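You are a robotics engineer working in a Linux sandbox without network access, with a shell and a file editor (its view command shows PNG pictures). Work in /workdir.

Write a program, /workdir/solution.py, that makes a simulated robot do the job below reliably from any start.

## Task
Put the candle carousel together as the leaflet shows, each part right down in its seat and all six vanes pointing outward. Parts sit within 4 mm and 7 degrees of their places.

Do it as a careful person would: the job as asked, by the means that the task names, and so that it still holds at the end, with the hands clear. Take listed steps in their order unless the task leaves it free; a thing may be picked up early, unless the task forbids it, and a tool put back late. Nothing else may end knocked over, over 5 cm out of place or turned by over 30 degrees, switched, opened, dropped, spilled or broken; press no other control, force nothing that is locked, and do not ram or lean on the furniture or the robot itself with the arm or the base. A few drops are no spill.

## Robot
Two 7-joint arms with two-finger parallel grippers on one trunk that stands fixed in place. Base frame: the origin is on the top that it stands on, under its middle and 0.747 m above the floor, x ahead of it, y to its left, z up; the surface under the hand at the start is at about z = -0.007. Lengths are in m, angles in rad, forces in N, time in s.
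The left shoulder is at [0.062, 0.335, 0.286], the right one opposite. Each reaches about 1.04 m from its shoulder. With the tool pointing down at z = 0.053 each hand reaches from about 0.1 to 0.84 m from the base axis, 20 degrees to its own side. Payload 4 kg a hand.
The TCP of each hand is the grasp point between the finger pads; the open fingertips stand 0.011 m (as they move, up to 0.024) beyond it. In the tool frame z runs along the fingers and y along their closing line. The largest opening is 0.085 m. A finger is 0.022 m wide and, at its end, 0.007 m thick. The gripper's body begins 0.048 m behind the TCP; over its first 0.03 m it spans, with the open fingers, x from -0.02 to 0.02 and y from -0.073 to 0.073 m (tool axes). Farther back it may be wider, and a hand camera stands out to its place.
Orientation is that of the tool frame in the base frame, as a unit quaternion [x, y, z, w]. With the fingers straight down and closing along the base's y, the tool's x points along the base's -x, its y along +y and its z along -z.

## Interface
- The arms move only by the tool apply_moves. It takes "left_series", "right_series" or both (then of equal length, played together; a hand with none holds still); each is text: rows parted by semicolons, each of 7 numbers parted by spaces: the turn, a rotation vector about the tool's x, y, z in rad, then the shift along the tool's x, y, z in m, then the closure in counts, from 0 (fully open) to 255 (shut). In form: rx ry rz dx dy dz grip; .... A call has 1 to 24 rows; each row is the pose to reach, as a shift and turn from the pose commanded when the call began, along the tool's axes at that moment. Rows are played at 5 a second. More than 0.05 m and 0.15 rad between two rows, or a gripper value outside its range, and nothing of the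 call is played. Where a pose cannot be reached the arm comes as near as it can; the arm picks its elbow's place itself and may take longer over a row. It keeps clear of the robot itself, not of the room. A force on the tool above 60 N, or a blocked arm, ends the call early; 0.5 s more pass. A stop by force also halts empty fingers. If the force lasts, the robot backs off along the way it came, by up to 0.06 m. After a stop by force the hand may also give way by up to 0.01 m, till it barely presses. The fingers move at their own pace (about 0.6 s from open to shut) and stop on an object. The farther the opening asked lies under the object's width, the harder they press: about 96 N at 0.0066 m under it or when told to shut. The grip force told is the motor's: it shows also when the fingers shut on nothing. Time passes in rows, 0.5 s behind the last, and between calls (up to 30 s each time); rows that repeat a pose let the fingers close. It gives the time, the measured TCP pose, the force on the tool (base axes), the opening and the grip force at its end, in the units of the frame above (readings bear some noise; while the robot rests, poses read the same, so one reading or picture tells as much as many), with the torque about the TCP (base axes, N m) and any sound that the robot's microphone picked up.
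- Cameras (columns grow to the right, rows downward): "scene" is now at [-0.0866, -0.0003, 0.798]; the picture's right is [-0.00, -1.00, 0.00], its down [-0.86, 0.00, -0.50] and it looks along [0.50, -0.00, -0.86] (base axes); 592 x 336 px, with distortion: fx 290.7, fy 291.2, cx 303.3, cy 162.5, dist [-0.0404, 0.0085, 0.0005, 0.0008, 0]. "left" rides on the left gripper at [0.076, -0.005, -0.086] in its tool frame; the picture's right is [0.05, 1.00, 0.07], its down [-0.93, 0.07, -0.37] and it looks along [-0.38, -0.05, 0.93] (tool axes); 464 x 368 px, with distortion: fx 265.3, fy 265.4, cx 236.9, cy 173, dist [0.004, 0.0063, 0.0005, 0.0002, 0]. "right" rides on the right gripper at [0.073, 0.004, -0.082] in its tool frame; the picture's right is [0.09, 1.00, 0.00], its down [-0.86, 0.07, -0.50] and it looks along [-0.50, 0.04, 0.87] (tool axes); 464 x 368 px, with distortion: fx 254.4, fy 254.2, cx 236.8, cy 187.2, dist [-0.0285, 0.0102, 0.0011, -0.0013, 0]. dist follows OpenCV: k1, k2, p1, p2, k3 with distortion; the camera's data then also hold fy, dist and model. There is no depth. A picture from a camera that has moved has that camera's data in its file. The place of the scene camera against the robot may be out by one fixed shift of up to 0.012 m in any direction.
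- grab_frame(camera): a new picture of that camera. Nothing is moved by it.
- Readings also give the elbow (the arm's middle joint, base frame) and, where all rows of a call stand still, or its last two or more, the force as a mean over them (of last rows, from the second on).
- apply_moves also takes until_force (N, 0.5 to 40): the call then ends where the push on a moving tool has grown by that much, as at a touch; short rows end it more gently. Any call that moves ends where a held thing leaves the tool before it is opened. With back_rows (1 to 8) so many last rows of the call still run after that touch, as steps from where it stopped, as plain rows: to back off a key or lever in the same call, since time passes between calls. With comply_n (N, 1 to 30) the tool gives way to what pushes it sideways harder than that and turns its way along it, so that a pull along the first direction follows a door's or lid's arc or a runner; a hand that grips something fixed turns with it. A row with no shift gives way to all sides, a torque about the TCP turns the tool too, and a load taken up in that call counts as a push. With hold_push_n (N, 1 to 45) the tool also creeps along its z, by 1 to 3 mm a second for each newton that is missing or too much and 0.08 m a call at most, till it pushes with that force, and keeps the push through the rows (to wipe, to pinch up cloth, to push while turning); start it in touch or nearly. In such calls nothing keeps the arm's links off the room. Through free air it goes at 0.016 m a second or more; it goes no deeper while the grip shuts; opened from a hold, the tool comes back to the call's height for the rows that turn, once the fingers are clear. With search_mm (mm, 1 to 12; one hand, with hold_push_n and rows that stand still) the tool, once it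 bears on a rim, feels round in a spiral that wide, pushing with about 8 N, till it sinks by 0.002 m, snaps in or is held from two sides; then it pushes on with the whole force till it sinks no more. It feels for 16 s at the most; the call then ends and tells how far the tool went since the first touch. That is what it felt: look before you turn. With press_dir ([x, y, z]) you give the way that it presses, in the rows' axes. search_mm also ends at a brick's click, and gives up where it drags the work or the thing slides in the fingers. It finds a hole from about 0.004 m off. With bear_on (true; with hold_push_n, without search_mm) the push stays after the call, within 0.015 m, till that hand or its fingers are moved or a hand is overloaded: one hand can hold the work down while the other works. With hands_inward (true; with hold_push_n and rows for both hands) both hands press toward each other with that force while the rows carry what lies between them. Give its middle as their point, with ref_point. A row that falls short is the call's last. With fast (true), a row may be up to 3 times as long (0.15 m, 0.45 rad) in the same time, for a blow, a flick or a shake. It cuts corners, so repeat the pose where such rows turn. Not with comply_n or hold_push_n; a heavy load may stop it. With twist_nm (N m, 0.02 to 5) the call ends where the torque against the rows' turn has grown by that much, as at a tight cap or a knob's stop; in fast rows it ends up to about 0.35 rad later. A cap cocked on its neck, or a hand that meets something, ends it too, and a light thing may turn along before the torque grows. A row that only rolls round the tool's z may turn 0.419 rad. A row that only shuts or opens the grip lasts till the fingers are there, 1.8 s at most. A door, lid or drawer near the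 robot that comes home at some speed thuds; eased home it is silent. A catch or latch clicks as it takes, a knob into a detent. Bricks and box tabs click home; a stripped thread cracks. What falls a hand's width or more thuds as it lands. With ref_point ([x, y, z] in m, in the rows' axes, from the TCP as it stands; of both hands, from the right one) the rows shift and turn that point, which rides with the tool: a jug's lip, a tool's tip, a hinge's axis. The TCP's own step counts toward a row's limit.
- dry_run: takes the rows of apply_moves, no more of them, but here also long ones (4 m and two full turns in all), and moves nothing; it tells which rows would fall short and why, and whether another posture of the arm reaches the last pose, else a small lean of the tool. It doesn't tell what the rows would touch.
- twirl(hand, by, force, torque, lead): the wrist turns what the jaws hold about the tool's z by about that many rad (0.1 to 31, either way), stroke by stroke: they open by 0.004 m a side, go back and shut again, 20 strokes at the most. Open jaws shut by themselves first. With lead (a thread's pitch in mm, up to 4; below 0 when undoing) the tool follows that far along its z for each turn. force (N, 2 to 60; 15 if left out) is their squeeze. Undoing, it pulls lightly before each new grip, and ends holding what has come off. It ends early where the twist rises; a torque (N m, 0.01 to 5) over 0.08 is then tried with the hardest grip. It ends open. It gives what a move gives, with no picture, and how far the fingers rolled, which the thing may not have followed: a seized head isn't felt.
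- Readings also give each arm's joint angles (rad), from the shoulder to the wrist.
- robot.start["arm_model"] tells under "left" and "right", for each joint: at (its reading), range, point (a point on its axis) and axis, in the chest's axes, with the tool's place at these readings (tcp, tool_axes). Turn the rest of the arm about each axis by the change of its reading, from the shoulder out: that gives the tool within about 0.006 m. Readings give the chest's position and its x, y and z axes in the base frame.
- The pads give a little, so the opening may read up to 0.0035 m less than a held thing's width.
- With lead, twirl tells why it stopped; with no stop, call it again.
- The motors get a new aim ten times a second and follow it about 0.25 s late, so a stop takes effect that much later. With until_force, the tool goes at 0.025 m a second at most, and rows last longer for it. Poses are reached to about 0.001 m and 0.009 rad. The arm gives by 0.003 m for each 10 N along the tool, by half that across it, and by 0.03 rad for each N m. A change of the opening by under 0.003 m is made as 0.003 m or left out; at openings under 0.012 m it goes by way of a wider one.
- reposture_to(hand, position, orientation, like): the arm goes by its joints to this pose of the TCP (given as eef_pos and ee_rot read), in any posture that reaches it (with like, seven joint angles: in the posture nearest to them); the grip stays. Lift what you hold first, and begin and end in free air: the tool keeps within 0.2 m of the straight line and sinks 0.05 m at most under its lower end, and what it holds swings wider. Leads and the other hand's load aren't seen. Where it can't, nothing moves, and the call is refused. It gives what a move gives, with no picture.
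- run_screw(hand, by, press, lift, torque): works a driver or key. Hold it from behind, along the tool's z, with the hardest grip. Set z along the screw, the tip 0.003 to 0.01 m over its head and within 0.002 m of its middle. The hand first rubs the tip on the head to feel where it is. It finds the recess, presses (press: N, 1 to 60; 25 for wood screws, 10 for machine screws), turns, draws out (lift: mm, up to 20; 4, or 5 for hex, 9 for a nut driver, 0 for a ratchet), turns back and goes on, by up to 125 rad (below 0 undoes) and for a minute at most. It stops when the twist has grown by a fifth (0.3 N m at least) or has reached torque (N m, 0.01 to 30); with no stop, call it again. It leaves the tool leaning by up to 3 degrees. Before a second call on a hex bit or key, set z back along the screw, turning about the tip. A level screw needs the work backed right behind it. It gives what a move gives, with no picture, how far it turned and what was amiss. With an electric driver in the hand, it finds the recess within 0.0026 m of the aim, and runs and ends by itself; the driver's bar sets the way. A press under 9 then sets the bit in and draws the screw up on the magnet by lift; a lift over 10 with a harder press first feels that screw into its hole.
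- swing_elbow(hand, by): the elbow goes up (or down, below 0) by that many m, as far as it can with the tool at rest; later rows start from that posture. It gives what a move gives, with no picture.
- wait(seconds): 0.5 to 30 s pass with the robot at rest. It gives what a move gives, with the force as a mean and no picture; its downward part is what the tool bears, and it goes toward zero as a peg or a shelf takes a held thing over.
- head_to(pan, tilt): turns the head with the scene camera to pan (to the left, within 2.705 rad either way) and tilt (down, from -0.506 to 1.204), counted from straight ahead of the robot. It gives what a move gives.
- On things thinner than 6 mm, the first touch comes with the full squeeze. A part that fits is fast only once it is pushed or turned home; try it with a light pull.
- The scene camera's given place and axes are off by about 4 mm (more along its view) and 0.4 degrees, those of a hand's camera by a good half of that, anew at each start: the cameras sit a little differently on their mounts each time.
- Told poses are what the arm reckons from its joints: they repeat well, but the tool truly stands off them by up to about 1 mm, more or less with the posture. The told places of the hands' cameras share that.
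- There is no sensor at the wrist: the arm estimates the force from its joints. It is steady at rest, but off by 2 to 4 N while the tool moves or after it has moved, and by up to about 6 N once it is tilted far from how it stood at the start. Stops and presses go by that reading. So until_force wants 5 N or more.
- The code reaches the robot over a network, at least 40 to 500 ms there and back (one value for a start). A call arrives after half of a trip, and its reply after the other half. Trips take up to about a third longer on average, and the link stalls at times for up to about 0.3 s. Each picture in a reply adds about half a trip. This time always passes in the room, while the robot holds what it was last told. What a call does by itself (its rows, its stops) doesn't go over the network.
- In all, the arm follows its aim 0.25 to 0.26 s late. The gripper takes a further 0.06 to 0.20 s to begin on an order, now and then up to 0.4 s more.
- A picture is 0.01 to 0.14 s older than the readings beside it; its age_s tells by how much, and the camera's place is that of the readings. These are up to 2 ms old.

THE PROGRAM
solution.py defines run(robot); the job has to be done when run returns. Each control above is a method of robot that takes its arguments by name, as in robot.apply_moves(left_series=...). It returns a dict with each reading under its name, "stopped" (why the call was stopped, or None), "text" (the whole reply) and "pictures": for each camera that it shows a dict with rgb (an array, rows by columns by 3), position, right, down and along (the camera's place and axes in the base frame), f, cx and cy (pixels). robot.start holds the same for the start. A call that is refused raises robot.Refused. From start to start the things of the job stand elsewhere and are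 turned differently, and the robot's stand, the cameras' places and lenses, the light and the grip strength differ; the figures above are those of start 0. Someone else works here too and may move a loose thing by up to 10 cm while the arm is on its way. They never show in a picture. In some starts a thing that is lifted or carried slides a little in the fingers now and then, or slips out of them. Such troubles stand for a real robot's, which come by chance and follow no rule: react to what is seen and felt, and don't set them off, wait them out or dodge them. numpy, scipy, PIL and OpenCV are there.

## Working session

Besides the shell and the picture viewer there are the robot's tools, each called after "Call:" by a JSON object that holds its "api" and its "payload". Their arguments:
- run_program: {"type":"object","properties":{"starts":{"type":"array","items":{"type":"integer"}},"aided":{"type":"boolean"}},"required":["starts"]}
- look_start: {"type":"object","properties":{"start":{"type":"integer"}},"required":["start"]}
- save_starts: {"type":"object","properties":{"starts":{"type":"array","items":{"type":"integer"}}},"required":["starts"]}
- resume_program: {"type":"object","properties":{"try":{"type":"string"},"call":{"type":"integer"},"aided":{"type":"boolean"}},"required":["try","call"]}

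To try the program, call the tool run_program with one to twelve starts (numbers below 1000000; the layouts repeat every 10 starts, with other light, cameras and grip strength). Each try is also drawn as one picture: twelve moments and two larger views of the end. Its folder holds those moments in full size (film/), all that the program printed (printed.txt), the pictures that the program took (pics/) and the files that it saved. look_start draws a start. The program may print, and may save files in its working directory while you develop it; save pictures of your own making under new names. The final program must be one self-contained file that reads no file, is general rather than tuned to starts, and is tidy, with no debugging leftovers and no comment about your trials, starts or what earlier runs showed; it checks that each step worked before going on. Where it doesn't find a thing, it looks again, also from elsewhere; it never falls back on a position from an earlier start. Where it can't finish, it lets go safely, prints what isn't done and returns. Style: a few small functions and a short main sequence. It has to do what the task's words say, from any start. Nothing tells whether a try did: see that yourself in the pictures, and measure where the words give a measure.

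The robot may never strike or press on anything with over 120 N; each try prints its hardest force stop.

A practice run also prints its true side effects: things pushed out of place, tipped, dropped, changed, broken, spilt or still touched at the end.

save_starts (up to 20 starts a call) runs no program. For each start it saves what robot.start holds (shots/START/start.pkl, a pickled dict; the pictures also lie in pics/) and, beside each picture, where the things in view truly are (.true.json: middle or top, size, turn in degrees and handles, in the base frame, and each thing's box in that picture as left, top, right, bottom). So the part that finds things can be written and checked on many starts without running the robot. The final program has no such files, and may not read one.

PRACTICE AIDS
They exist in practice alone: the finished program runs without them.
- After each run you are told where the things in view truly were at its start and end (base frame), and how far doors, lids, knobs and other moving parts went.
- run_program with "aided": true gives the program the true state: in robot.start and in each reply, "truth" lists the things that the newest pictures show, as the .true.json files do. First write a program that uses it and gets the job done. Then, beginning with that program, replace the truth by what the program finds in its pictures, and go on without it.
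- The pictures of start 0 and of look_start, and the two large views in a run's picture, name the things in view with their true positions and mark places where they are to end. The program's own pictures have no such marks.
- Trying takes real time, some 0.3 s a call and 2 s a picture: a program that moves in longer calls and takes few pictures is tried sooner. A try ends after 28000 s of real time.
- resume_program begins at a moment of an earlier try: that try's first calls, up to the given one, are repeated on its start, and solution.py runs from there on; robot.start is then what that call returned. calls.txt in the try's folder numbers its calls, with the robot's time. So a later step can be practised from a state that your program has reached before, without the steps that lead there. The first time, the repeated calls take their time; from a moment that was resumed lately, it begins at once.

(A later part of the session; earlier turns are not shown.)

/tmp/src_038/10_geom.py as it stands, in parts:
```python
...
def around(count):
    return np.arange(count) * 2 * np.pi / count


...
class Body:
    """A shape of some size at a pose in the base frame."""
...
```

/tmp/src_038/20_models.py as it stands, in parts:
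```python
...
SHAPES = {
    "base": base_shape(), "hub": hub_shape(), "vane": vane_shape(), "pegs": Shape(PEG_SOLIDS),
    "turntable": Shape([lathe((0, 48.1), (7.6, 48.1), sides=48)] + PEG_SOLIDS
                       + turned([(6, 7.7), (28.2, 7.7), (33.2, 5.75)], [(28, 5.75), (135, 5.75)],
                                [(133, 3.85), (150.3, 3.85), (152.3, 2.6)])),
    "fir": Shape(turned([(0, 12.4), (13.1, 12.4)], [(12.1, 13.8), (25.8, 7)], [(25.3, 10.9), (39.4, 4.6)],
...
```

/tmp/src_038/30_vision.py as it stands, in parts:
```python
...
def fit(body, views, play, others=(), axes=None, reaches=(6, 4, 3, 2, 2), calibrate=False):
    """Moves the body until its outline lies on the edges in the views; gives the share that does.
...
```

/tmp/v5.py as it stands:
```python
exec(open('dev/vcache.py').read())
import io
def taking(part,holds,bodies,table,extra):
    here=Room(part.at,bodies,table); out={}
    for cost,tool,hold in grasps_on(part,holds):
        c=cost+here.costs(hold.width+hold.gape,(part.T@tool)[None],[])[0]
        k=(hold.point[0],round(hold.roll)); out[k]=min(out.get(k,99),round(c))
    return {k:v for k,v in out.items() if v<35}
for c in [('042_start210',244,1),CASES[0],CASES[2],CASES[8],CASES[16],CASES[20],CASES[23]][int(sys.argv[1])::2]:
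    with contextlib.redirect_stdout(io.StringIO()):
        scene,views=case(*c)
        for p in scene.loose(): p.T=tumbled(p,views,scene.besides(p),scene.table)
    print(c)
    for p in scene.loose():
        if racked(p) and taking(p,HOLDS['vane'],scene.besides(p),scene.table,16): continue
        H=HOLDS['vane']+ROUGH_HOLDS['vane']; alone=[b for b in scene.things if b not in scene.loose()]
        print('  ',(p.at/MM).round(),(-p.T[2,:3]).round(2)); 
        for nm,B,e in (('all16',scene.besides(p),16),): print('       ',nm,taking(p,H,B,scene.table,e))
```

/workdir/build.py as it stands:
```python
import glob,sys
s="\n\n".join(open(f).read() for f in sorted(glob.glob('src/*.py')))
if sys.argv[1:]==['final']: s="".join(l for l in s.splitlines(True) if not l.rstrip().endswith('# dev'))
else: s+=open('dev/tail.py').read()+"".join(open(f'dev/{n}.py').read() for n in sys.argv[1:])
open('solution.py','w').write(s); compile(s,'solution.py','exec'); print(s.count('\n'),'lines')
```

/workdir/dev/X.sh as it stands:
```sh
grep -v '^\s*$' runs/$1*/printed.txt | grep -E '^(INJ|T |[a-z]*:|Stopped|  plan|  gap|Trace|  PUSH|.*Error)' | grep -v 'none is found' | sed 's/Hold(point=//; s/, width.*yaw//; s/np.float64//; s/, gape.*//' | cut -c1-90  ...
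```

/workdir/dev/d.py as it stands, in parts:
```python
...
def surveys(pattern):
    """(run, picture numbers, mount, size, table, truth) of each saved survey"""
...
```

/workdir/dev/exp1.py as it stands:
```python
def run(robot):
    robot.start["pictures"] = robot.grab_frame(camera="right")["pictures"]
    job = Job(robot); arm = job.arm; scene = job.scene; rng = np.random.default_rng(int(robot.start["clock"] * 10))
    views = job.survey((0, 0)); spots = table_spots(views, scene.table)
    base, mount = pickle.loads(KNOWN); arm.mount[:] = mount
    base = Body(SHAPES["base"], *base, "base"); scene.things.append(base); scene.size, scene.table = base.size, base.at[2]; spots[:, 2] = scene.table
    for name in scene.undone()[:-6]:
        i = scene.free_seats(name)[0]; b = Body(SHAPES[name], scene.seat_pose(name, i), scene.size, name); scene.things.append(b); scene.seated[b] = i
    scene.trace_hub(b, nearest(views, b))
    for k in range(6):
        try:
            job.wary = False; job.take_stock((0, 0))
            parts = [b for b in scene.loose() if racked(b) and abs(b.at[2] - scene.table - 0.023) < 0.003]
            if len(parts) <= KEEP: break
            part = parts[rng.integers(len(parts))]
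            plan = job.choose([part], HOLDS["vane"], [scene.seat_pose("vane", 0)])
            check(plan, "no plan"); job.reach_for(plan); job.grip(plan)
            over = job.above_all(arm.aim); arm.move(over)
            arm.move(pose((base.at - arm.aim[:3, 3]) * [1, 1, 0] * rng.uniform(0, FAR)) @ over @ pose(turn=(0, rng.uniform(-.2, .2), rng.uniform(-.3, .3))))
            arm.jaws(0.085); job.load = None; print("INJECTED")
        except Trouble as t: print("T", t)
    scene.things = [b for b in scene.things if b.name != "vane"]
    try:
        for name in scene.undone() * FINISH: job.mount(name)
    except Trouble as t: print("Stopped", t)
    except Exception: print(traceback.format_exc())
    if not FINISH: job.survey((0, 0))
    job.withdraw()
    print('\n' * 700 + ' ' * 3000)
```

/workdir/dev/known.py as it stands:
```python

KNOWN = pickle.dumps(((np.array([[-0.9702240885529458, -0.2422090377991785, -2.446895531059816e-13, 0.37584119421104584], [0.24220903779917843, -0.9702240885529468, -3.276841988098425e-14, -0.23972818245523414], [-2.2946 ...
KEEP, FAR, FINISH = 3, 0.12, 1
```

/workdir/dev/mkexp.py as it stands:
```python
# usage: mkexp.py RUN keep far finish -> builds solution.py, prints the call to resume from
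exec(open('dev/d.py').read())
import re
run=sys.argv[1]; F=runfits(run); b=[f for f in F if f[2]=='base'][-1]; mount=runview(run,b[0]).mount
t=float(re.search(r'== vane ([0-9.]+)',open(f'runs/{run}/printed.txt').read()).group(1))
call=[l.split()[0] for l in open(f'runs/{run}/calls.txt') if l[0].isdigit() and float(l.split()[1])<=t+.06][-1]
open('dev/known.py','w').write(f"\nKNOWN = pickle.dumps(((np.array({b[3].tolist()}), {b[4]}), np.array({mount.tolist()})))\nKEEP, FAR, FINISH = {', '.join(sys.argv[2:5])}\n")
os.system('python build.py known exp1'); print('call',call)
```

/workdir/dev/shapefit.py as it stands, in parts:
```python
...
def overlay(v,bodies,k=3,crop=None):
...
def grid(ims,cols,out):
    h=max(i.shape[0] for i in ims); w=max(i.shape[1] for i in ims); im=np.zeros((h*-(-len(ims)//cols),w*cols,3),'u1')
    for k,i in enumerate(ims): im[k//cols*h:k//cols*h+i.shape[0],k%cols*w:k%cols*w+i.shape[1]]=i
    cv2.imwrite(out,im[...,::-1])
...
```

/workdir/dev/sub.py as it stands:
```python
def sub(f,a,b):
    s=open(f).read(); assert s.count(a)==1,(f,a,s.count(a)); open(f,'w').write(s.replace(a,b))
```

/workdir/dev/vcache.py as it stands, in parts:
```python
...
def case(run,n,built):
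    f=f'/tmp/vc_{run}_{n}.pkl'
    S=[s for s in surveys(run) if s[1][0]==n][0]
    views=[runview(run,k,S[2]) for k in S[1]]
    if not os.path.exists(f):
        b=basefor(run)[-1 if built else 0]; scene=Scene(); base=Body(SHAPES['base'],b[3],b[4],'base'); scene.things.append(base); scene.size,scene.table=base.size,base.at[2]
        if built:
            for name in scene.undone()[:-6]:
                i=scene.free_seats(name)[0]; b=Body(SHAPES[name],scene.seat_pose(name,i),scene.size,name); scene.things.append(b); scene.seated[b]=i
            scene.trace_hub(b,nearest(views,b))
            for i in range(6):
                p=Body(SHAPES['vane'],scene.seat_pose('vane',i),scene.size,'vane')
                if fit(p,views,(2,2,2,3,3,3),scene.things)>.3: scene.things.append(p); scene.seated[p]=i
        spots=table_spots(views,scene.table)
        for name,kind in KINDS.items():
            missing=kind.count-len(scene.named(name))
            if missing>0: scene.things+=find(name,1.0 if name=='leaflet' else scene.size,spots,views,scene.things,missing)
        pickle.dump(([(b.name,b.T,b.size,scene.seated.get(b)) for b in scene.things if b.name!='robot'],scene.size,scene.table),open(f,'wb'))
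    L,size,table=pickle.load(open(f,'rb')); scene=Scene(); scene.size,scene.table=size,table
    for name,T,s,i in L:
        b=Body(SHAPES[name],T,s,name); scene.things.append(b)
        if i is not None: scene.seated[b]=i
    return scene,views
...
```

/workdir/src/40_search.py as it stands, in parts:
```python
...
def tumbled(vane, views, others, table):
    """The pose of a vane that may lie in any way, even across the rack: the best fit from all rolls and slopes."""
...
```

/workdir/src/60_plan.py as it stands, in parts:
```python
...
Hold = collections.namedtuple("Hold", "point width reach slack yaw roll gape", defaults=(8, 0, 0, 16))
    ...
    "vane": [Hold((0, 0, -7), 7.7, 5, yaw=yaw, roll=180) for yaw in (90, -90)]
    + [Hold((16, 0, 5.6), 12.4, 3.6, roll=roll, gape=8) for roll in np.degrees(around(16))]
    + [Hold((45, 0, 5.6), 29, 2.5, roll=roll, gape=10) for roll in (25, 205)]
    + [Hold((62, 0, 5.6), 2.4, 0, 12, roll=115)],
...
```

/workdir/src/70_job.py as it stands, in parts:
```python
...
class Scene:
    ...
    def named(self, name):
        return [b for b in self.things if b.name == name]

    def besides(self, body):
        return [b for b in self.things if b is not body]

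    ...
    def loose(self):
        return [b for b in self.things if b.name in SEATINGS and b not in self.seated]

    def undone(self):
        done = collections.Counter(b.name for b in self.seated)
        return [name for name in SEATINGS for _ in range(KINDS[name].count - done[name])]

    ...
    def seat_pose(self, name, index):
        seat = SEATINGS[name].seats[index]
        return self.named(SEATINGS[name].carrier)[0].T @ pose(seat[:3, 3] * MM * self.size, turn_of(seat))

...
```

```bash
cd /workdir && bash dev/X.sh 046; python dev/mkexp.py 037_start217 3 0.12 1
```

```text
 plan [0.4]| gap 0.0097 0.0096 (13, 0, 5.6)=0, roll=0|INJECTED| plan [2.3]| gap 0.0097 0.0096 (13, 0, 5.6)=0, roll=0|INJECTED| plan [0.4]| gap 0.0097 0.0096 (13, 0, 5.6)=0, roll=0|INJECTED| plan [40. 0.3 0.9 40. 0.3]| gap 0.0097 0.0096 (13, 0, 5.6)=0, roll=0| PUSH vane 0 [-0.2 0. 0.2]| plan [40. 1. 40. 0.4]| gap 0.0097 0.0096 (13, 0, 5.6)=0, roll=0| PUSH vane 0 [0.3 0.3 0.1]| plan [40. 1.2 40. ]| gap 0.0097 0.0096 (13, 0, 5.6)=0, roll=0| PUSH vane 0 [ 0.2 -0.3 0.3]| plan [40 40]| plan [40 40]| plan [40]| plan [19.4]| gap 0.0076 0.0077 (0, 0, -7)=-90, roll=180|vane: it had to be laid down anew| plan [40 40]| plan [24.5 40. ]| gap 0.0076 0.0077 (0, 0, -7)=-90, roll=180|vane: it had to be laid down anew| plan [ 2. 40.]| gap 0.0097 0.0096 (13, 0, 5.6)=0, roll=0| PUSH vane 0 [0.8 0.2 0. ]| plan [40]| plan [40]| plan [40]|vane: there is no room to take it| plan [40]| plan [40]| plan [40]|vane: there is no room to take it| plan [40]| plan [40]| plan [40]|vane: there is no room to take it| plan [40]| plan [40]| plan [40]|vane: there is no room to take it| plan [40]| plan [40]| plan [40]|vane: there is no room to take it| plan [40]| plan [40]| plan [40]|vane: there is no room to take it| plan [40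]| plan [40]| plan [40]|vane: there is no room to take it| plan [40]| plan [40]| plan [40]|vane: there is no room to take it| plan [40]| plan [40]| plan [40]|vane: there is no room to take it| plan [40]| plan [40]| plan [40]|vane: there is no room to take it| plan [40]| plan [40]| plan [40]|vane: there is no room to take it| plan [40]| plan [40]| plan [40]|vane: there is no room to take it|Stopped the vane could not be seated|
1486 lines
call 333
```

Call:
{"api": "resume_program", "payload": {"try": "037_start217", "call": 333}}

```text
start 217: the program ran to its end; ended at 1608 s after 344 calls; force stops 0; side effects: none; picture: runs/047_start217/film.png
truly, at the start (base frame, m): carousel base middle [0.38, -0.15, 0.014], turned 166.0 degrees; turntable middle [0.14, -0.052, 0.069], turned 156.0 degrees; toy fir middle [0.337, 0.19, 0.023], turned -82.0 degrees; toy snowman middle [0.079, 0.129, 0.022], turned -108.0 degrees; turned post middle [0.259, -0.019, 0.057], turned 139.0 degrees; turned post middle [0.286, 0.048, 0.057], turned 155.0 degrees; cross beam middle [0.467, -0.012, 0.0], turned 140.0 degrees; small candle middle [0.359, 0.079, 0.027], turned 121.0 degrees; small candle middle [0.251, 0.082, 0.027], turned 107.0 degrees; small candle middle [0.149, 0.133, 0.027], turned 110.0 degrees; small candle middle [0.211, 0.159, 0.027], turned 151.0 degrees; vane hub middle [0.624, -0.107, 0.006], turned 154.0 degrees; vane middle [0.723, -0.257, 0.015], turned -42.0 degrees; vane middle [0.687, -0.296, 0.015], turned -42.0 degrees; vane middle [0.652, -0.335, 0.015], turned -42.0 degrees; vane middle [0.616, -0.375, 0.015], turned -42.0 degrees
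truly, at the end (base frame, m): carousel base middle [0.375, -0.24, 0.014], turned 166.0 degrees; turntable middle [0.374, -0.24, 0.088], turned -177.0 degrees; toy fir middle [0.373, -0.209, 0.051], turned -4.0 degrees; turned post middle [0.303, -0.222, 0.074], turned 103.0 degrees; turned post middle [0.446, -0.258, 0.074], turned 106.0 degrees; cross beam middle [0.374, -0.24, 0.128], turned 166.0 degrees; small candle middle [0.395, -0.313, 0.046], turned 28.0 degrees; small candle middle [0.322, -0.295, 0.046], turned -19.0 degrees; small candle middle [0.354, -0.168, 0.046], turned -31.0 degrees; vane hub middle [0.375, -0.24, 0.158], turned 168.0 degrees; vane middle [0.31, -0.227, 0.17], turned 168.0 degrees; vane middle [0.355, -0.178, 0.17], turned 108.0 degrees; vane middle [0.419, -0.191, 0.169], turned 48.0 degrees; vane middle [0.439, -0.254, 0.168], turned -12.0 degrees; vane middle [0.331, -0.29, 0.169], turned -132.0 degrees; vane middle [0.395, -0.303, 0.168], turned -72.0 degrees
```

```bash
cd /workdir && bash dev/X.sh 047
```

```text
 plan [0.3]| gap 0.0096 0.0095 (13, 0, 5.6)=0, roll=0|INJECTED| plan [0.3]| gap 0.0096 0.0095 (13, 0, 5.6)=0, roll=0|INJECTED| plan [1.4]| gap 0.0093 0.0095 (13, 0, 5.6)=0, roll=0|INJECTED| plan [ 0.5 0.3 40. 0.3 2. 12.5]| gap 0.0112 0.0111 (24, 0, 5.6)=180, roll=-90| PUSH vane 0 [ 0.5 -0.2 0.1]| plan [ 0.5 0.3 40. 0.3 2. ]| gap 0.0096 0.0095 (13, 0, 5.6)=0, roll=0| PUSH vane 0 [0.2 0.1 1.5]| plan [ 1.6 1.6 40. 1.6]| gap 0.0096 0.0095 (13, 0, 5.6)=0, roll=0| PUSH vane 0 [0.3 0.5 3.9]| PUSH vane 1 [-1.3 -0.6 1.7]| plan [ 3. 40. 3.]| gap 0.0096 0.0095 (13, 0, 5.6)=0, roll=0| PUSH vane 0 [0.6 0.2 1.8]| plan [40. 3.]| gap 0.0096 0.0095 (13, 0, 5.6)=0, roll=0| PUSH vane 0 [0.8 0.1 1.7]| plan [40]| plan [17.7]| gap 0.0077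 0.0076 (0, 0, -7)=-90, roll=180|vane: it had to be laid down anew| plan [3.3]| gap 0.0096 0.0095 (13, 0, 5.6)=0, roll=0| PUSH vane 0 [0.4 0.5 0.2]|
```

```bash
cd /workdir && export OMP_NUM_THREADS=1 OPENBLAS_NUM_THREADS=1; python build.py final; echo 037_start219 > runs/046_start219/from; grep -E '^(found vane|INJ)' runs/046_start219/printed.txt | head -9 | cut -c1-220; cat > /tmp/v4.py <<'E'
exec(open('dev/vcache.py').read())
S=surveys('046'); n=S[-3][1][0]
scene,views=case('046_start219',n,1)
for p in scene.loose(): p.T=tumbled(p,views,scene.besides(p),scene.table)
L=scene.loose(); vs=sorted(views,key=lambda v:np.linalg.norm(v.eye-L[0].middle))[:3]
grid([overlay(v,L+scene.named('rack'),4,(500,420)) for v in vs],3,'v/s.png'); print(n,scene.table)
E
python /tmp/v4.py
```

```text
1397 lines
found vane [ 738. -177.   18.][0.67 0.68]3 [ 656. -247.   17.][0.67 0.66]3 [ 697. -212.   18.][0.66 0.65]3 [ 574. -317.   18.][0.65 0.65]3 [ 615. -282.   18.][0.62 0.66]3 [ 533. -352.   18.][0.62 0.62]3
INJECTED
found vane [ 574. -316.   18.][0.68 0.66]3 [ 737. -176.   17.][0.67 0.66]3 [ 533. -352.   17.][0.64 0.63]3 [ 656. -246.   17.][0.63 0.65]3 [ 700. -179.   10.][0.64 0.63]27 [ 615. -281.   18.][0.62 0.62]3
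INJECTED
found vane [ 656. -245.   17.][0.65 0.66]3 [ 533. -351.   17.][0.63 0.61]3 [ 615. -280.   17.][0.61 0.64]3 [ 574. -316.   17.][0.61 0.64]3 [ 705. -166.   10.][0.56 0.26]155
found vane
INJECTED
found vane [ 544. -315.   10.][0.71 0.7 ]27 [ 657. -244.   18.][0.65 0.65]3 [ 575. -315.   18.][0.64 0.65]3 [ 702. -169.    9.][0.67 0.57]27 [ 616. -279.   18.][0.63 0.64]3
found vane
found leaflet [ 524. -431.   -6.][0.53 0.18]0
found vane [ 543. -315.   10.][0.63 0.67]27
found vane
found rack [ 635. -260.   -5.][0.74 0.65]0
tumbled [ 543. -315.   10.] 1.02 [ 543. -315.    9.] [ 0.18  0.43 -0.89]
260 -0.004867322230659233
```

View /workdir/v/s.png

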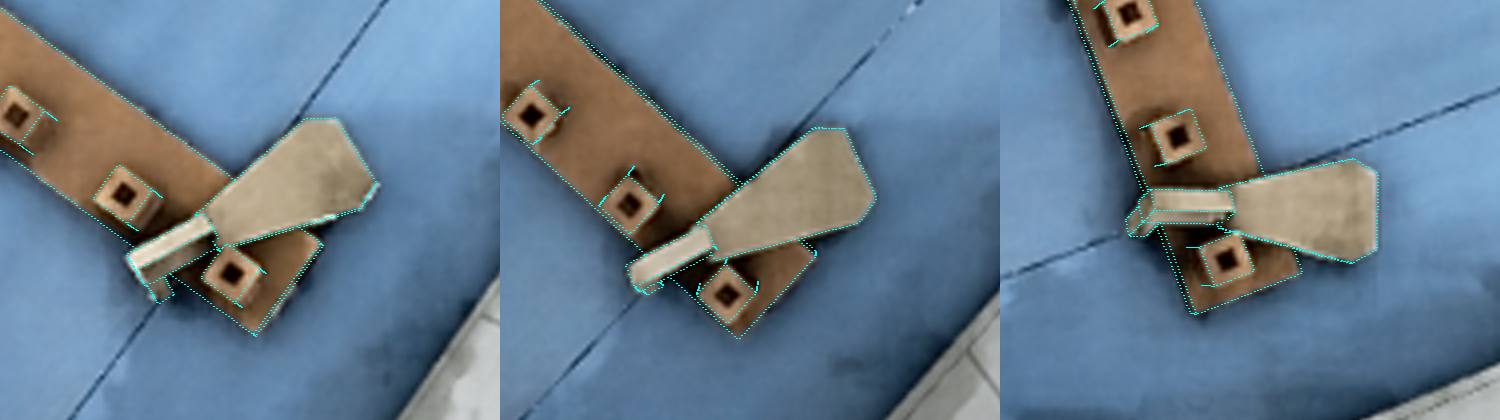

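```bash
cd /workdir && export OMP_NUM_THREADS=1 OPENBLAS_NUM_THREADS=1; python - <<'E'
exec(open('dev/sub.py').read())
sub('src/60_plan.py','''    + [Hold((16, 0, 5.6), 12.4, 3.6, roll=roll, gape=8) for roll in np.degrees(around(16))]
''','''    + [Hold((x, 0, 5.6), 12.4, 3.6, roll=roll, gape=8) for x in (16, -2) for roll in np.degrees(around(16))]
''')
E
sed -i "s/for c in \[.*/for c in [('046_start219',260,1),('042_start210',244,1)][int(sys.argv[1])::2]:/" /tmp/v5.py; (python /tmp/v5.py 0 > /tmp/o0 2>&1 & python /tmp/v5.py 1 > /tmp/o1 2>&1; wait); cat /tmp/o0 /tmp/o1 | cut -c1-130; t=$(grep -B12 -m1 'no room' runs/046_start219/printed.txt | grep -o 't=[0-9]*' | tail -1 | cut -c3-); awk -v t=$t '$2>t-3 && $2<t+3' runs/046_start219/calls.txt | cut -c1-60; cat src/50_arm.py
```

```text
('046_start219', 260, 1)
   [ 543. -315.    9.] [ 0.18  0.43 -0.89]
        all16 {(-2, 45): 13}
('042_start210', 244, 1)
   [ 637. -344.    7.] [ 0.08 -0.42  0.9 ]
        all16 {}
   [ 650. -296.   18.] [ 0.19 -0.44  0.88]
        all16 {(16, 180): 11}
   [ 628. -295.   16.] [ 0.05  0.   -1.  ]
        all16 {(-2, 22): 11}
646 1359.8 s reposture_to
647 1359.9 s grab_frame
648 1362.2 s reposture_to
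649 1362.3 s grab_frame
# ---------------------------------------------------------------- the arm

SHOULDER = np.array([0.06, -0.33, 0.286])
UPPER_ARM, FOREARM, WRIST_TO_TCP = 0.421, 0.314, 0.31
FINGERS_DOWN = pose(turn=(np.pi, 0, 0))


def wrist_of(poses):
    return poses[..., :3, 3] - WRIST_TO_TCP * poses[..., :3, 2] - SHOULDER


def within_reach(poses):
    """The poses, drawn in on their level as far as the arm needs it."""
    wrist, poses = wrist_of(poses), poses.copy()
    level, most = wrist * [1, 1, 0], np.sqrt(np.maximum(0.71 ** 2 - wrist[..., 2:] ** 2, 0.04))
    poses[..., :3, 3] -= unit(level) * np.maximum(np.linalg.norm(level, axis=-1, keepdims=True) - most, 0)
    return poses


def straightened(T, share):
    """The tool pose with its fingers turned by a share of the way to pointing straight down."""
    return pose(T[:3, 3], share * turn_of(aligning(T[:3, 2], -UP))) @ pose(turn=turn_of(T))


def joints(poses):
    """For each tool pose, the joint angles that reach it with the elbow up."""
    wrist = wrist_of(poses)
    span, bearing = np.linalg.norm(wrist, axis=1), np.arctan2(wrist[:, 1], wrist[:, 0])
    elbow = np.arccos(np.clip((span ** 2 - UPPER_ARM ** 2 - FOREARM ** 2) / (2 * UPPER_ARM * FOREARM), -1, 1))
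    shoulder = np.arccos(wrist[:, 2] / span) - np.arctan2(np.sin(elbow), UPPER_ARM / FOREARM + np.cos(elbow))
    tool = Rotation.from_euler("ZY", np.c_[bearing, shoulder + elbow]).inv().as_matrix() @ poses[:, :3, :3]
    roll = np.arctan(tool[:, 1, 2] / (tool[:, 0, 2] + 1e-9))
    tool = Rotation.from_rotvec(-roll[:, None] * UP).as_matrix() @ tool
    bend, twist = np.arctan2(tool[:, 0, 2], tool[:, 2, 2]), np.arctan2(tool[:, 1, 0], -tool[:, 1, 1])
    return np.c_[bearing, shoulder, 0 * roll, elbow, -roll, bend, twist]


def tool_pose(angles):
    """The tool pose at these joint angles."""
    (bearing, shoulder, _, elbow, roll, bend, twist), T = angles, pose(SHOULDER)
    for turn, lean, length in ((bearing, shoulder, UPPER_ARM), (0, elbow, FOREARM), (-roll, bend, WRIST_TO_TCP)):
        T = T @ yawed(turn) @ pose(turn=(0, lean, 0)) @ pose(UP * length)
    return T @ yawed(np.pi - twist)


def strain(poses):
    """For each tool pose, a cost that grows steeply near the limits of the arm."""
    span, (bend, twist) = np.linalg.norm(wrist_of(poses), axis=1), abs(joints(poses)[:, 5:]).T
    excess = [(span - 0.7) / 0.012, (0.3 - span) / 0.02, (bend - 1.85) / 0.12, (twist - 2.8) / 0.2, twist / 8]
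    return (np.maximum(excess, 0) ** 2).sum(0) + 200 * ((span > 0.732) | (span < 0.25) | (bend > 2.03))


def forearm_points(poses):
    """For each tool pose, points on the lower half of the forearm."""
    bearing, shoulder, _, elbow = joints(poses).T[:4]
    turns = Rotation.from_euler("ZY", np.c_[bearing, shoulder + elbow]).as_matrix()
    points = lathe(*[(z, 50) for z in range(-160, 41, 20)], sides=12) * MM
    return points @ turns.transpose(0, 2, 1) + (wrist_of(poses) + SHOULDER)[:, None]


class Arm:
    """The right arm. `aim` is the pose commanded last, `T` the measured one."""

    def __init__(self, robot):
        self.robot, self.reply, self.closure, self.mount = robot, robot.start, 0, np.eye(4)
        self.aim = self.T
        self.camera = inv(self.T) @ camera_pose(robot.start["pictures"]["right"])

    @property
    def T(self):
        return pose(self.reply["right_eef_pos"], Rotation.from_quat(self.reply["right_ee_rot"]).as_rotvec())

    @property
    def gap(self):
        return self.reply["right_finger_gap"]

    def look(self):
        picture = self.robot.grab_frame(camera="right")["pictures"]["right"]
        dev_picture(self, picture)  # dev
        return View(picture, self.mount, Body(hand_shape(round(self.gap / MM)), camera_pose(picture) @ inv(self.camera)))

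    def follow(self, path, **options):
        """Plays poses as rows; gives the reason if the robot stopped on the way."""
        for first in range(0, len(path), 22):
            rows = [inv(self.aim) @ T for T in path[first:first + 22]]
            series = ";".join(" ".join(f"{v:.5f}" for v in (*turn_of(r), *r[:3, 3])) + f" {self.closure}" for r in rows)
            self.reply = self.robot.apply_moves(right_series=series, **options)
            self.aim = self.aim @ rows[-1]
            dev_move(self, options)  # dev
            if self.reply["stopped"] or "out of reach" in self.reply["text"] or apart(self.aim, self.T) > 5 * MM:
                self.aim = self.T
                return self.reply["stopped"]

    def move(self, goal, step=0.04, **options):
        way = inv(self.aim) @ goal
        count = 1 + int(max(np.linalg.norm(way[:3, 3]) / step, np.linalg.norm(turn_of(way)) / 0.14))
        shares = np.arange(1, count + 1) / count
        return self.follow([self.aim @ pose(way[:3, 3] * k, turn_of(way) * k) for k in shares], **options)

    def swing(self, goal, lifted, splits=3):
        """Goes by the joints into the posture with the elbow up, in stages if it would dip or is refused.

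        `lifted` raises a pose to a safe height.
        """
        angles = np.linspace(*joints(np.array([self.aim, goal])).clip(-3, 3), 5)
        way = [tool_pose(a) for a in angles[1:-1]]
        if all((lifted(T) - T)[2, 3] < 0.012 for T in way):
            with contextlib.suppress(self.robot.Refused):
                self.reply = self.robot.reposture_to(hand="right", position=goal[:3, 3].tolist(), like=angles[-1].tolist(),
                                                     orientation=Rotation.from_matrix(goal[:3, :3]).as_quat().tolist())
                self.aim = self.T if self.reply["stopped"] else goal
                dev_move(self, "swing")  # dev
                return self.reply["stopped"]
            print("REFUSED", splits, joints(goal[None]))  # dev
        if not splits:
            return self.move(goal)
        halfway = lifted(raised(way[1], max(self.aim[2, 3], goal[2, 3]) + 0.02 - way[1][2, 3]))
        return self.swing(halfway, lifted, splits - 1) or self.swing(goal, lifted, splits - 1)

    def jaws(self, gap):
        self.closure = int(np.clip(255 * (1 - gap / 0.0852), 0, 255))
        self.follow([self.aim])

    def overlooking(self, x, y):
        """The tool pose from which the camera looks straight down on a place, with the picture's top outward."""
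        bearing = np.arctan2(y - SHOULDER[1], x - SHOULDER[0])
        return yawed(bearing - np.pi / 2, (x, y, 0.48)) @ FINGERS_DOWN @ inv(self.camera)


def park_left_hand(robot):
    start = Rotation.from_quat(robot.start["left_ee_rot"])
    x, y, z = start.inv().apply(np.subtract((0.35, 0.55, 0.35), robot.start["left_eef_pos"]))
    robot.apply_moves(left_series=";".join(f"0 0 0 {x * k:.4f} {y * k:.4f} {z * k:.4f} 0" for k in np.linspace(0, 1, 20)))
```

```bash
cd /workdir && export OMP_NUM_THREADS=1 OPENBLAS_NUM_THREADS=1; python - <<'E'
exec(open('dev/sub.py').read())
sub('dev/exp1.py','''    for k in range(6):
''','''    for i in range(6):
        p = Body(SHAPES["vane"], scene.seat_pose("vane", i), scene.size, "vane")
        if fit(p, views, (2, 2, 2, 3, 3, 3), scene.things) > .3: scene.things.append(p); scene.seated[p] = i
    for k in range(6 * (KEEP < 6)):
''')
sub('dev/exp1.py','''if b.name != "vane"]''','''if b.name != "vane" or b in scene.seated]''')
sub('dev/exp1.py','''scene.undone() * FINISH''','''scene.undone()[:FINISH]''')
E
python dev/mkexp.py 037_start219 6 0 1; grep -n -m1 'no room' runs/046_start219/printed.txt; grep -A1 -m1 'no room' runs/046_start219/printed.txt
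```

```text
1489 lines
call 299
436:vane: there is no room to take it
vane: there is no room to take it
== vane 1362.2
```

Call:
{"api": "resume_program", "payload": {"try": "046_start219", "call": 648}}

```text
start 219: the program ran to its end; ended at 1585 s after 116 calls; force stops 0; side effects: cc vane1 on the floor; picture: runs/048_start219/film.png
truly, at the start (base frame, m): carousel base middle [0.429, -0.122, 0.015], turned 156.0 degrees; turntable middle [0.126, -0.087, 0.07], turned 105.0 degrees; toy fir middle [0.392, 0.073, 0.024], turned 45.0 degrees; toy snowman middle [0.427, 0.164, 0.022], turned 35.0 degrees; turned post middle [0.441, 0.1, 0.058], turned 134.0 degrees; turned post middle [0.22, 0.027, 0.058], turned 113.0 degrees; cross beam middle [0.55, 0.02, 0.0], turned 132.0 degrees; small candle middle [0.473, 0.147, 0.028], turned 134.0 degrees; small candle middle [0.29, 0.055, 0.028], turned 130.0 degrees; small candle middle [0.367, 0.213, 0.028], turned 162.0 degrees; small candle middle [0.319, 0.229, 0.028], turned 96.0 degrees; vane hub middle [0.652, -0.087, 0.006], turned -142.0 degrees; vane middle [0.768, -0.213, 0.016], turned -49.0 degrees; vane middle [0.727, -0.248, 0.015], turned -49.0 degrees; vane middle [0.686, -0.283, 0.016], turned -49.0 degrees; vane middle [0.645, -0.318, 0.015], turned -49.0 degrees
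truly, at the end (base frame, m): carousel base middle [0.429, -0.122, 0.015], turned 156.0 degrees; turntable middle [0.429, -0.121, 0.09], turned 136.0 degrees; toy fir middle [0.451, -0.098, 0.052], turned -62.0 degrees; toy snowman middle [0.407, -0.144, 0.05], turned 115.0 degrees; turned post middle [0.497, -0.152, 0.076], turned 114.0 degrees; turned post middle [0.36, -0.09, 0.076], turned 76.0 degrees; cross beam middle [0.429, -0.121, 0.131], turned 156.0 degrees; small candle middle [0.437, -0.198, 0.047], turned 33.0 degrees; small candle middle [0.421, -0.045, 0.047], turned 148.0 degrees; small candle middle [0.366, -0.167, 0.047], turned -147.0 degrees; vane hub middle [0.428, -0.122, 0.161], turned -115.0 degrees; vane middle [0.399, -0.182, 0.171], turned -115.0 degrees; vane middle [0.361, -0.127, 0.171], turned -175.0 degrees; vane middle [0.466, -0.177, 0.173], turned -55.0 degrees; vane middle [0.457, -0.061, 0.173], turned 64.0 degrees; vane middle [0.39, -0.066, 0.172], turned 124.0 degrees
```

```bash
cd /workdir && bash dev/X.sh 048; python build.py final
```

```text
 plan [40]| plan [14.2]| gap 0.0148 0.0124 (-2, 0, 5.6)=0, roll=(45.0)|vane: it had to be laid down anew| plan [3.2]| gap 0.0101 0.0096 (13, 0, 5.6)=0, roll=0| PUSH vane 0 [-0.2 -0.2 -0.2]|
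1397 lines
```

```bash
cd /workdir && python build.py final && cp solution.py /tmp/final_049.py && rm -rf /tmp/src_049 && cp -r src /tmp/src_049 && grep -nE 'dev_|DEV|dbg|pickle|open\(|print\(' solution.py; awk 'length>125' solution.py | wc -l; python -m pyflakes solution.py 2>&1 | head -3; sed -n '/^def right_way_up/,/^def overlap/p' solution.py; ls runs | grep -E 'start31[0-9]$'
```

```text
1397 lines
1376:                print(f"{name}: {trouble}")
1396:        print(f"Stopped: {trouble}. Not in place: {', '.join(job.scene.undone())}.")
0
python3.13: No module named pyflakes
def right_way_up(hub, views, others):
    """The hub's pose, or that pose turned over, by which face shows the holes."""
    over = hub.T @ pose(UP * hub.shape.corners[:, 2].max() * hub.size, (np.pi, 0, 0))
    return max(hub.T, over, key=lambda T: evidence(hub.posed(T), views, others))


def racked(part):
    return part.name == "vane" and part.T[2, 2] > 0.98


def tumbled(vane, views, others, table):
    """The pose of a vane that may lie in any way, even across the rack: the best fit from all rolls and slopes."""
    blade = np.array([60, 0, 5.65]) * MM
    pivot = yawed(yaw_of(vane.T), vane.world(blade))
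    views = sorted(views, key=lambda view: np.linalg.norm(view.eye - vane.middle)
                   - view.shows(vane.world(vane.shape.corners), others).mean())[:4]
    trials = [vane.posed(pivot @ pose(UP * height, (0, slope, 0)) @ pose(turn=(roll, 0, 0)) @ pose(-blade * vane.size))
              for roll, slope, height in box(around(12), (-0.3, 0, 0.3), (0, 0.012))]
    trials.sort(key=lambda trial: -fit(trial, views, (6, 6, 6, 10, 10, 10), axes=pivot, reaches=(7, 6, 5, 4, 3)))

    def score(body, play=(3, 3, 3, 5, 5, 5)):
        support = fit(body, views, play, others, pose(body.middle), (4, 3, 3, 2, 2))
        sunk = body.world(body.shape.corners)[:, 2].min() < table - 4 * MM
        return 0 if sunk else support ** 2 * evidence(body, views, others)

    best_score, best = max(((score(trial), trial) for trial in trials[:12] + [vane.posed(vane.T)]), key=lambda t: t[0])
    return vane.T if racked(vane) and best_score < 1.25 * score(vane, np.zeros(6)) else best.T


def overlap(one, other):
```

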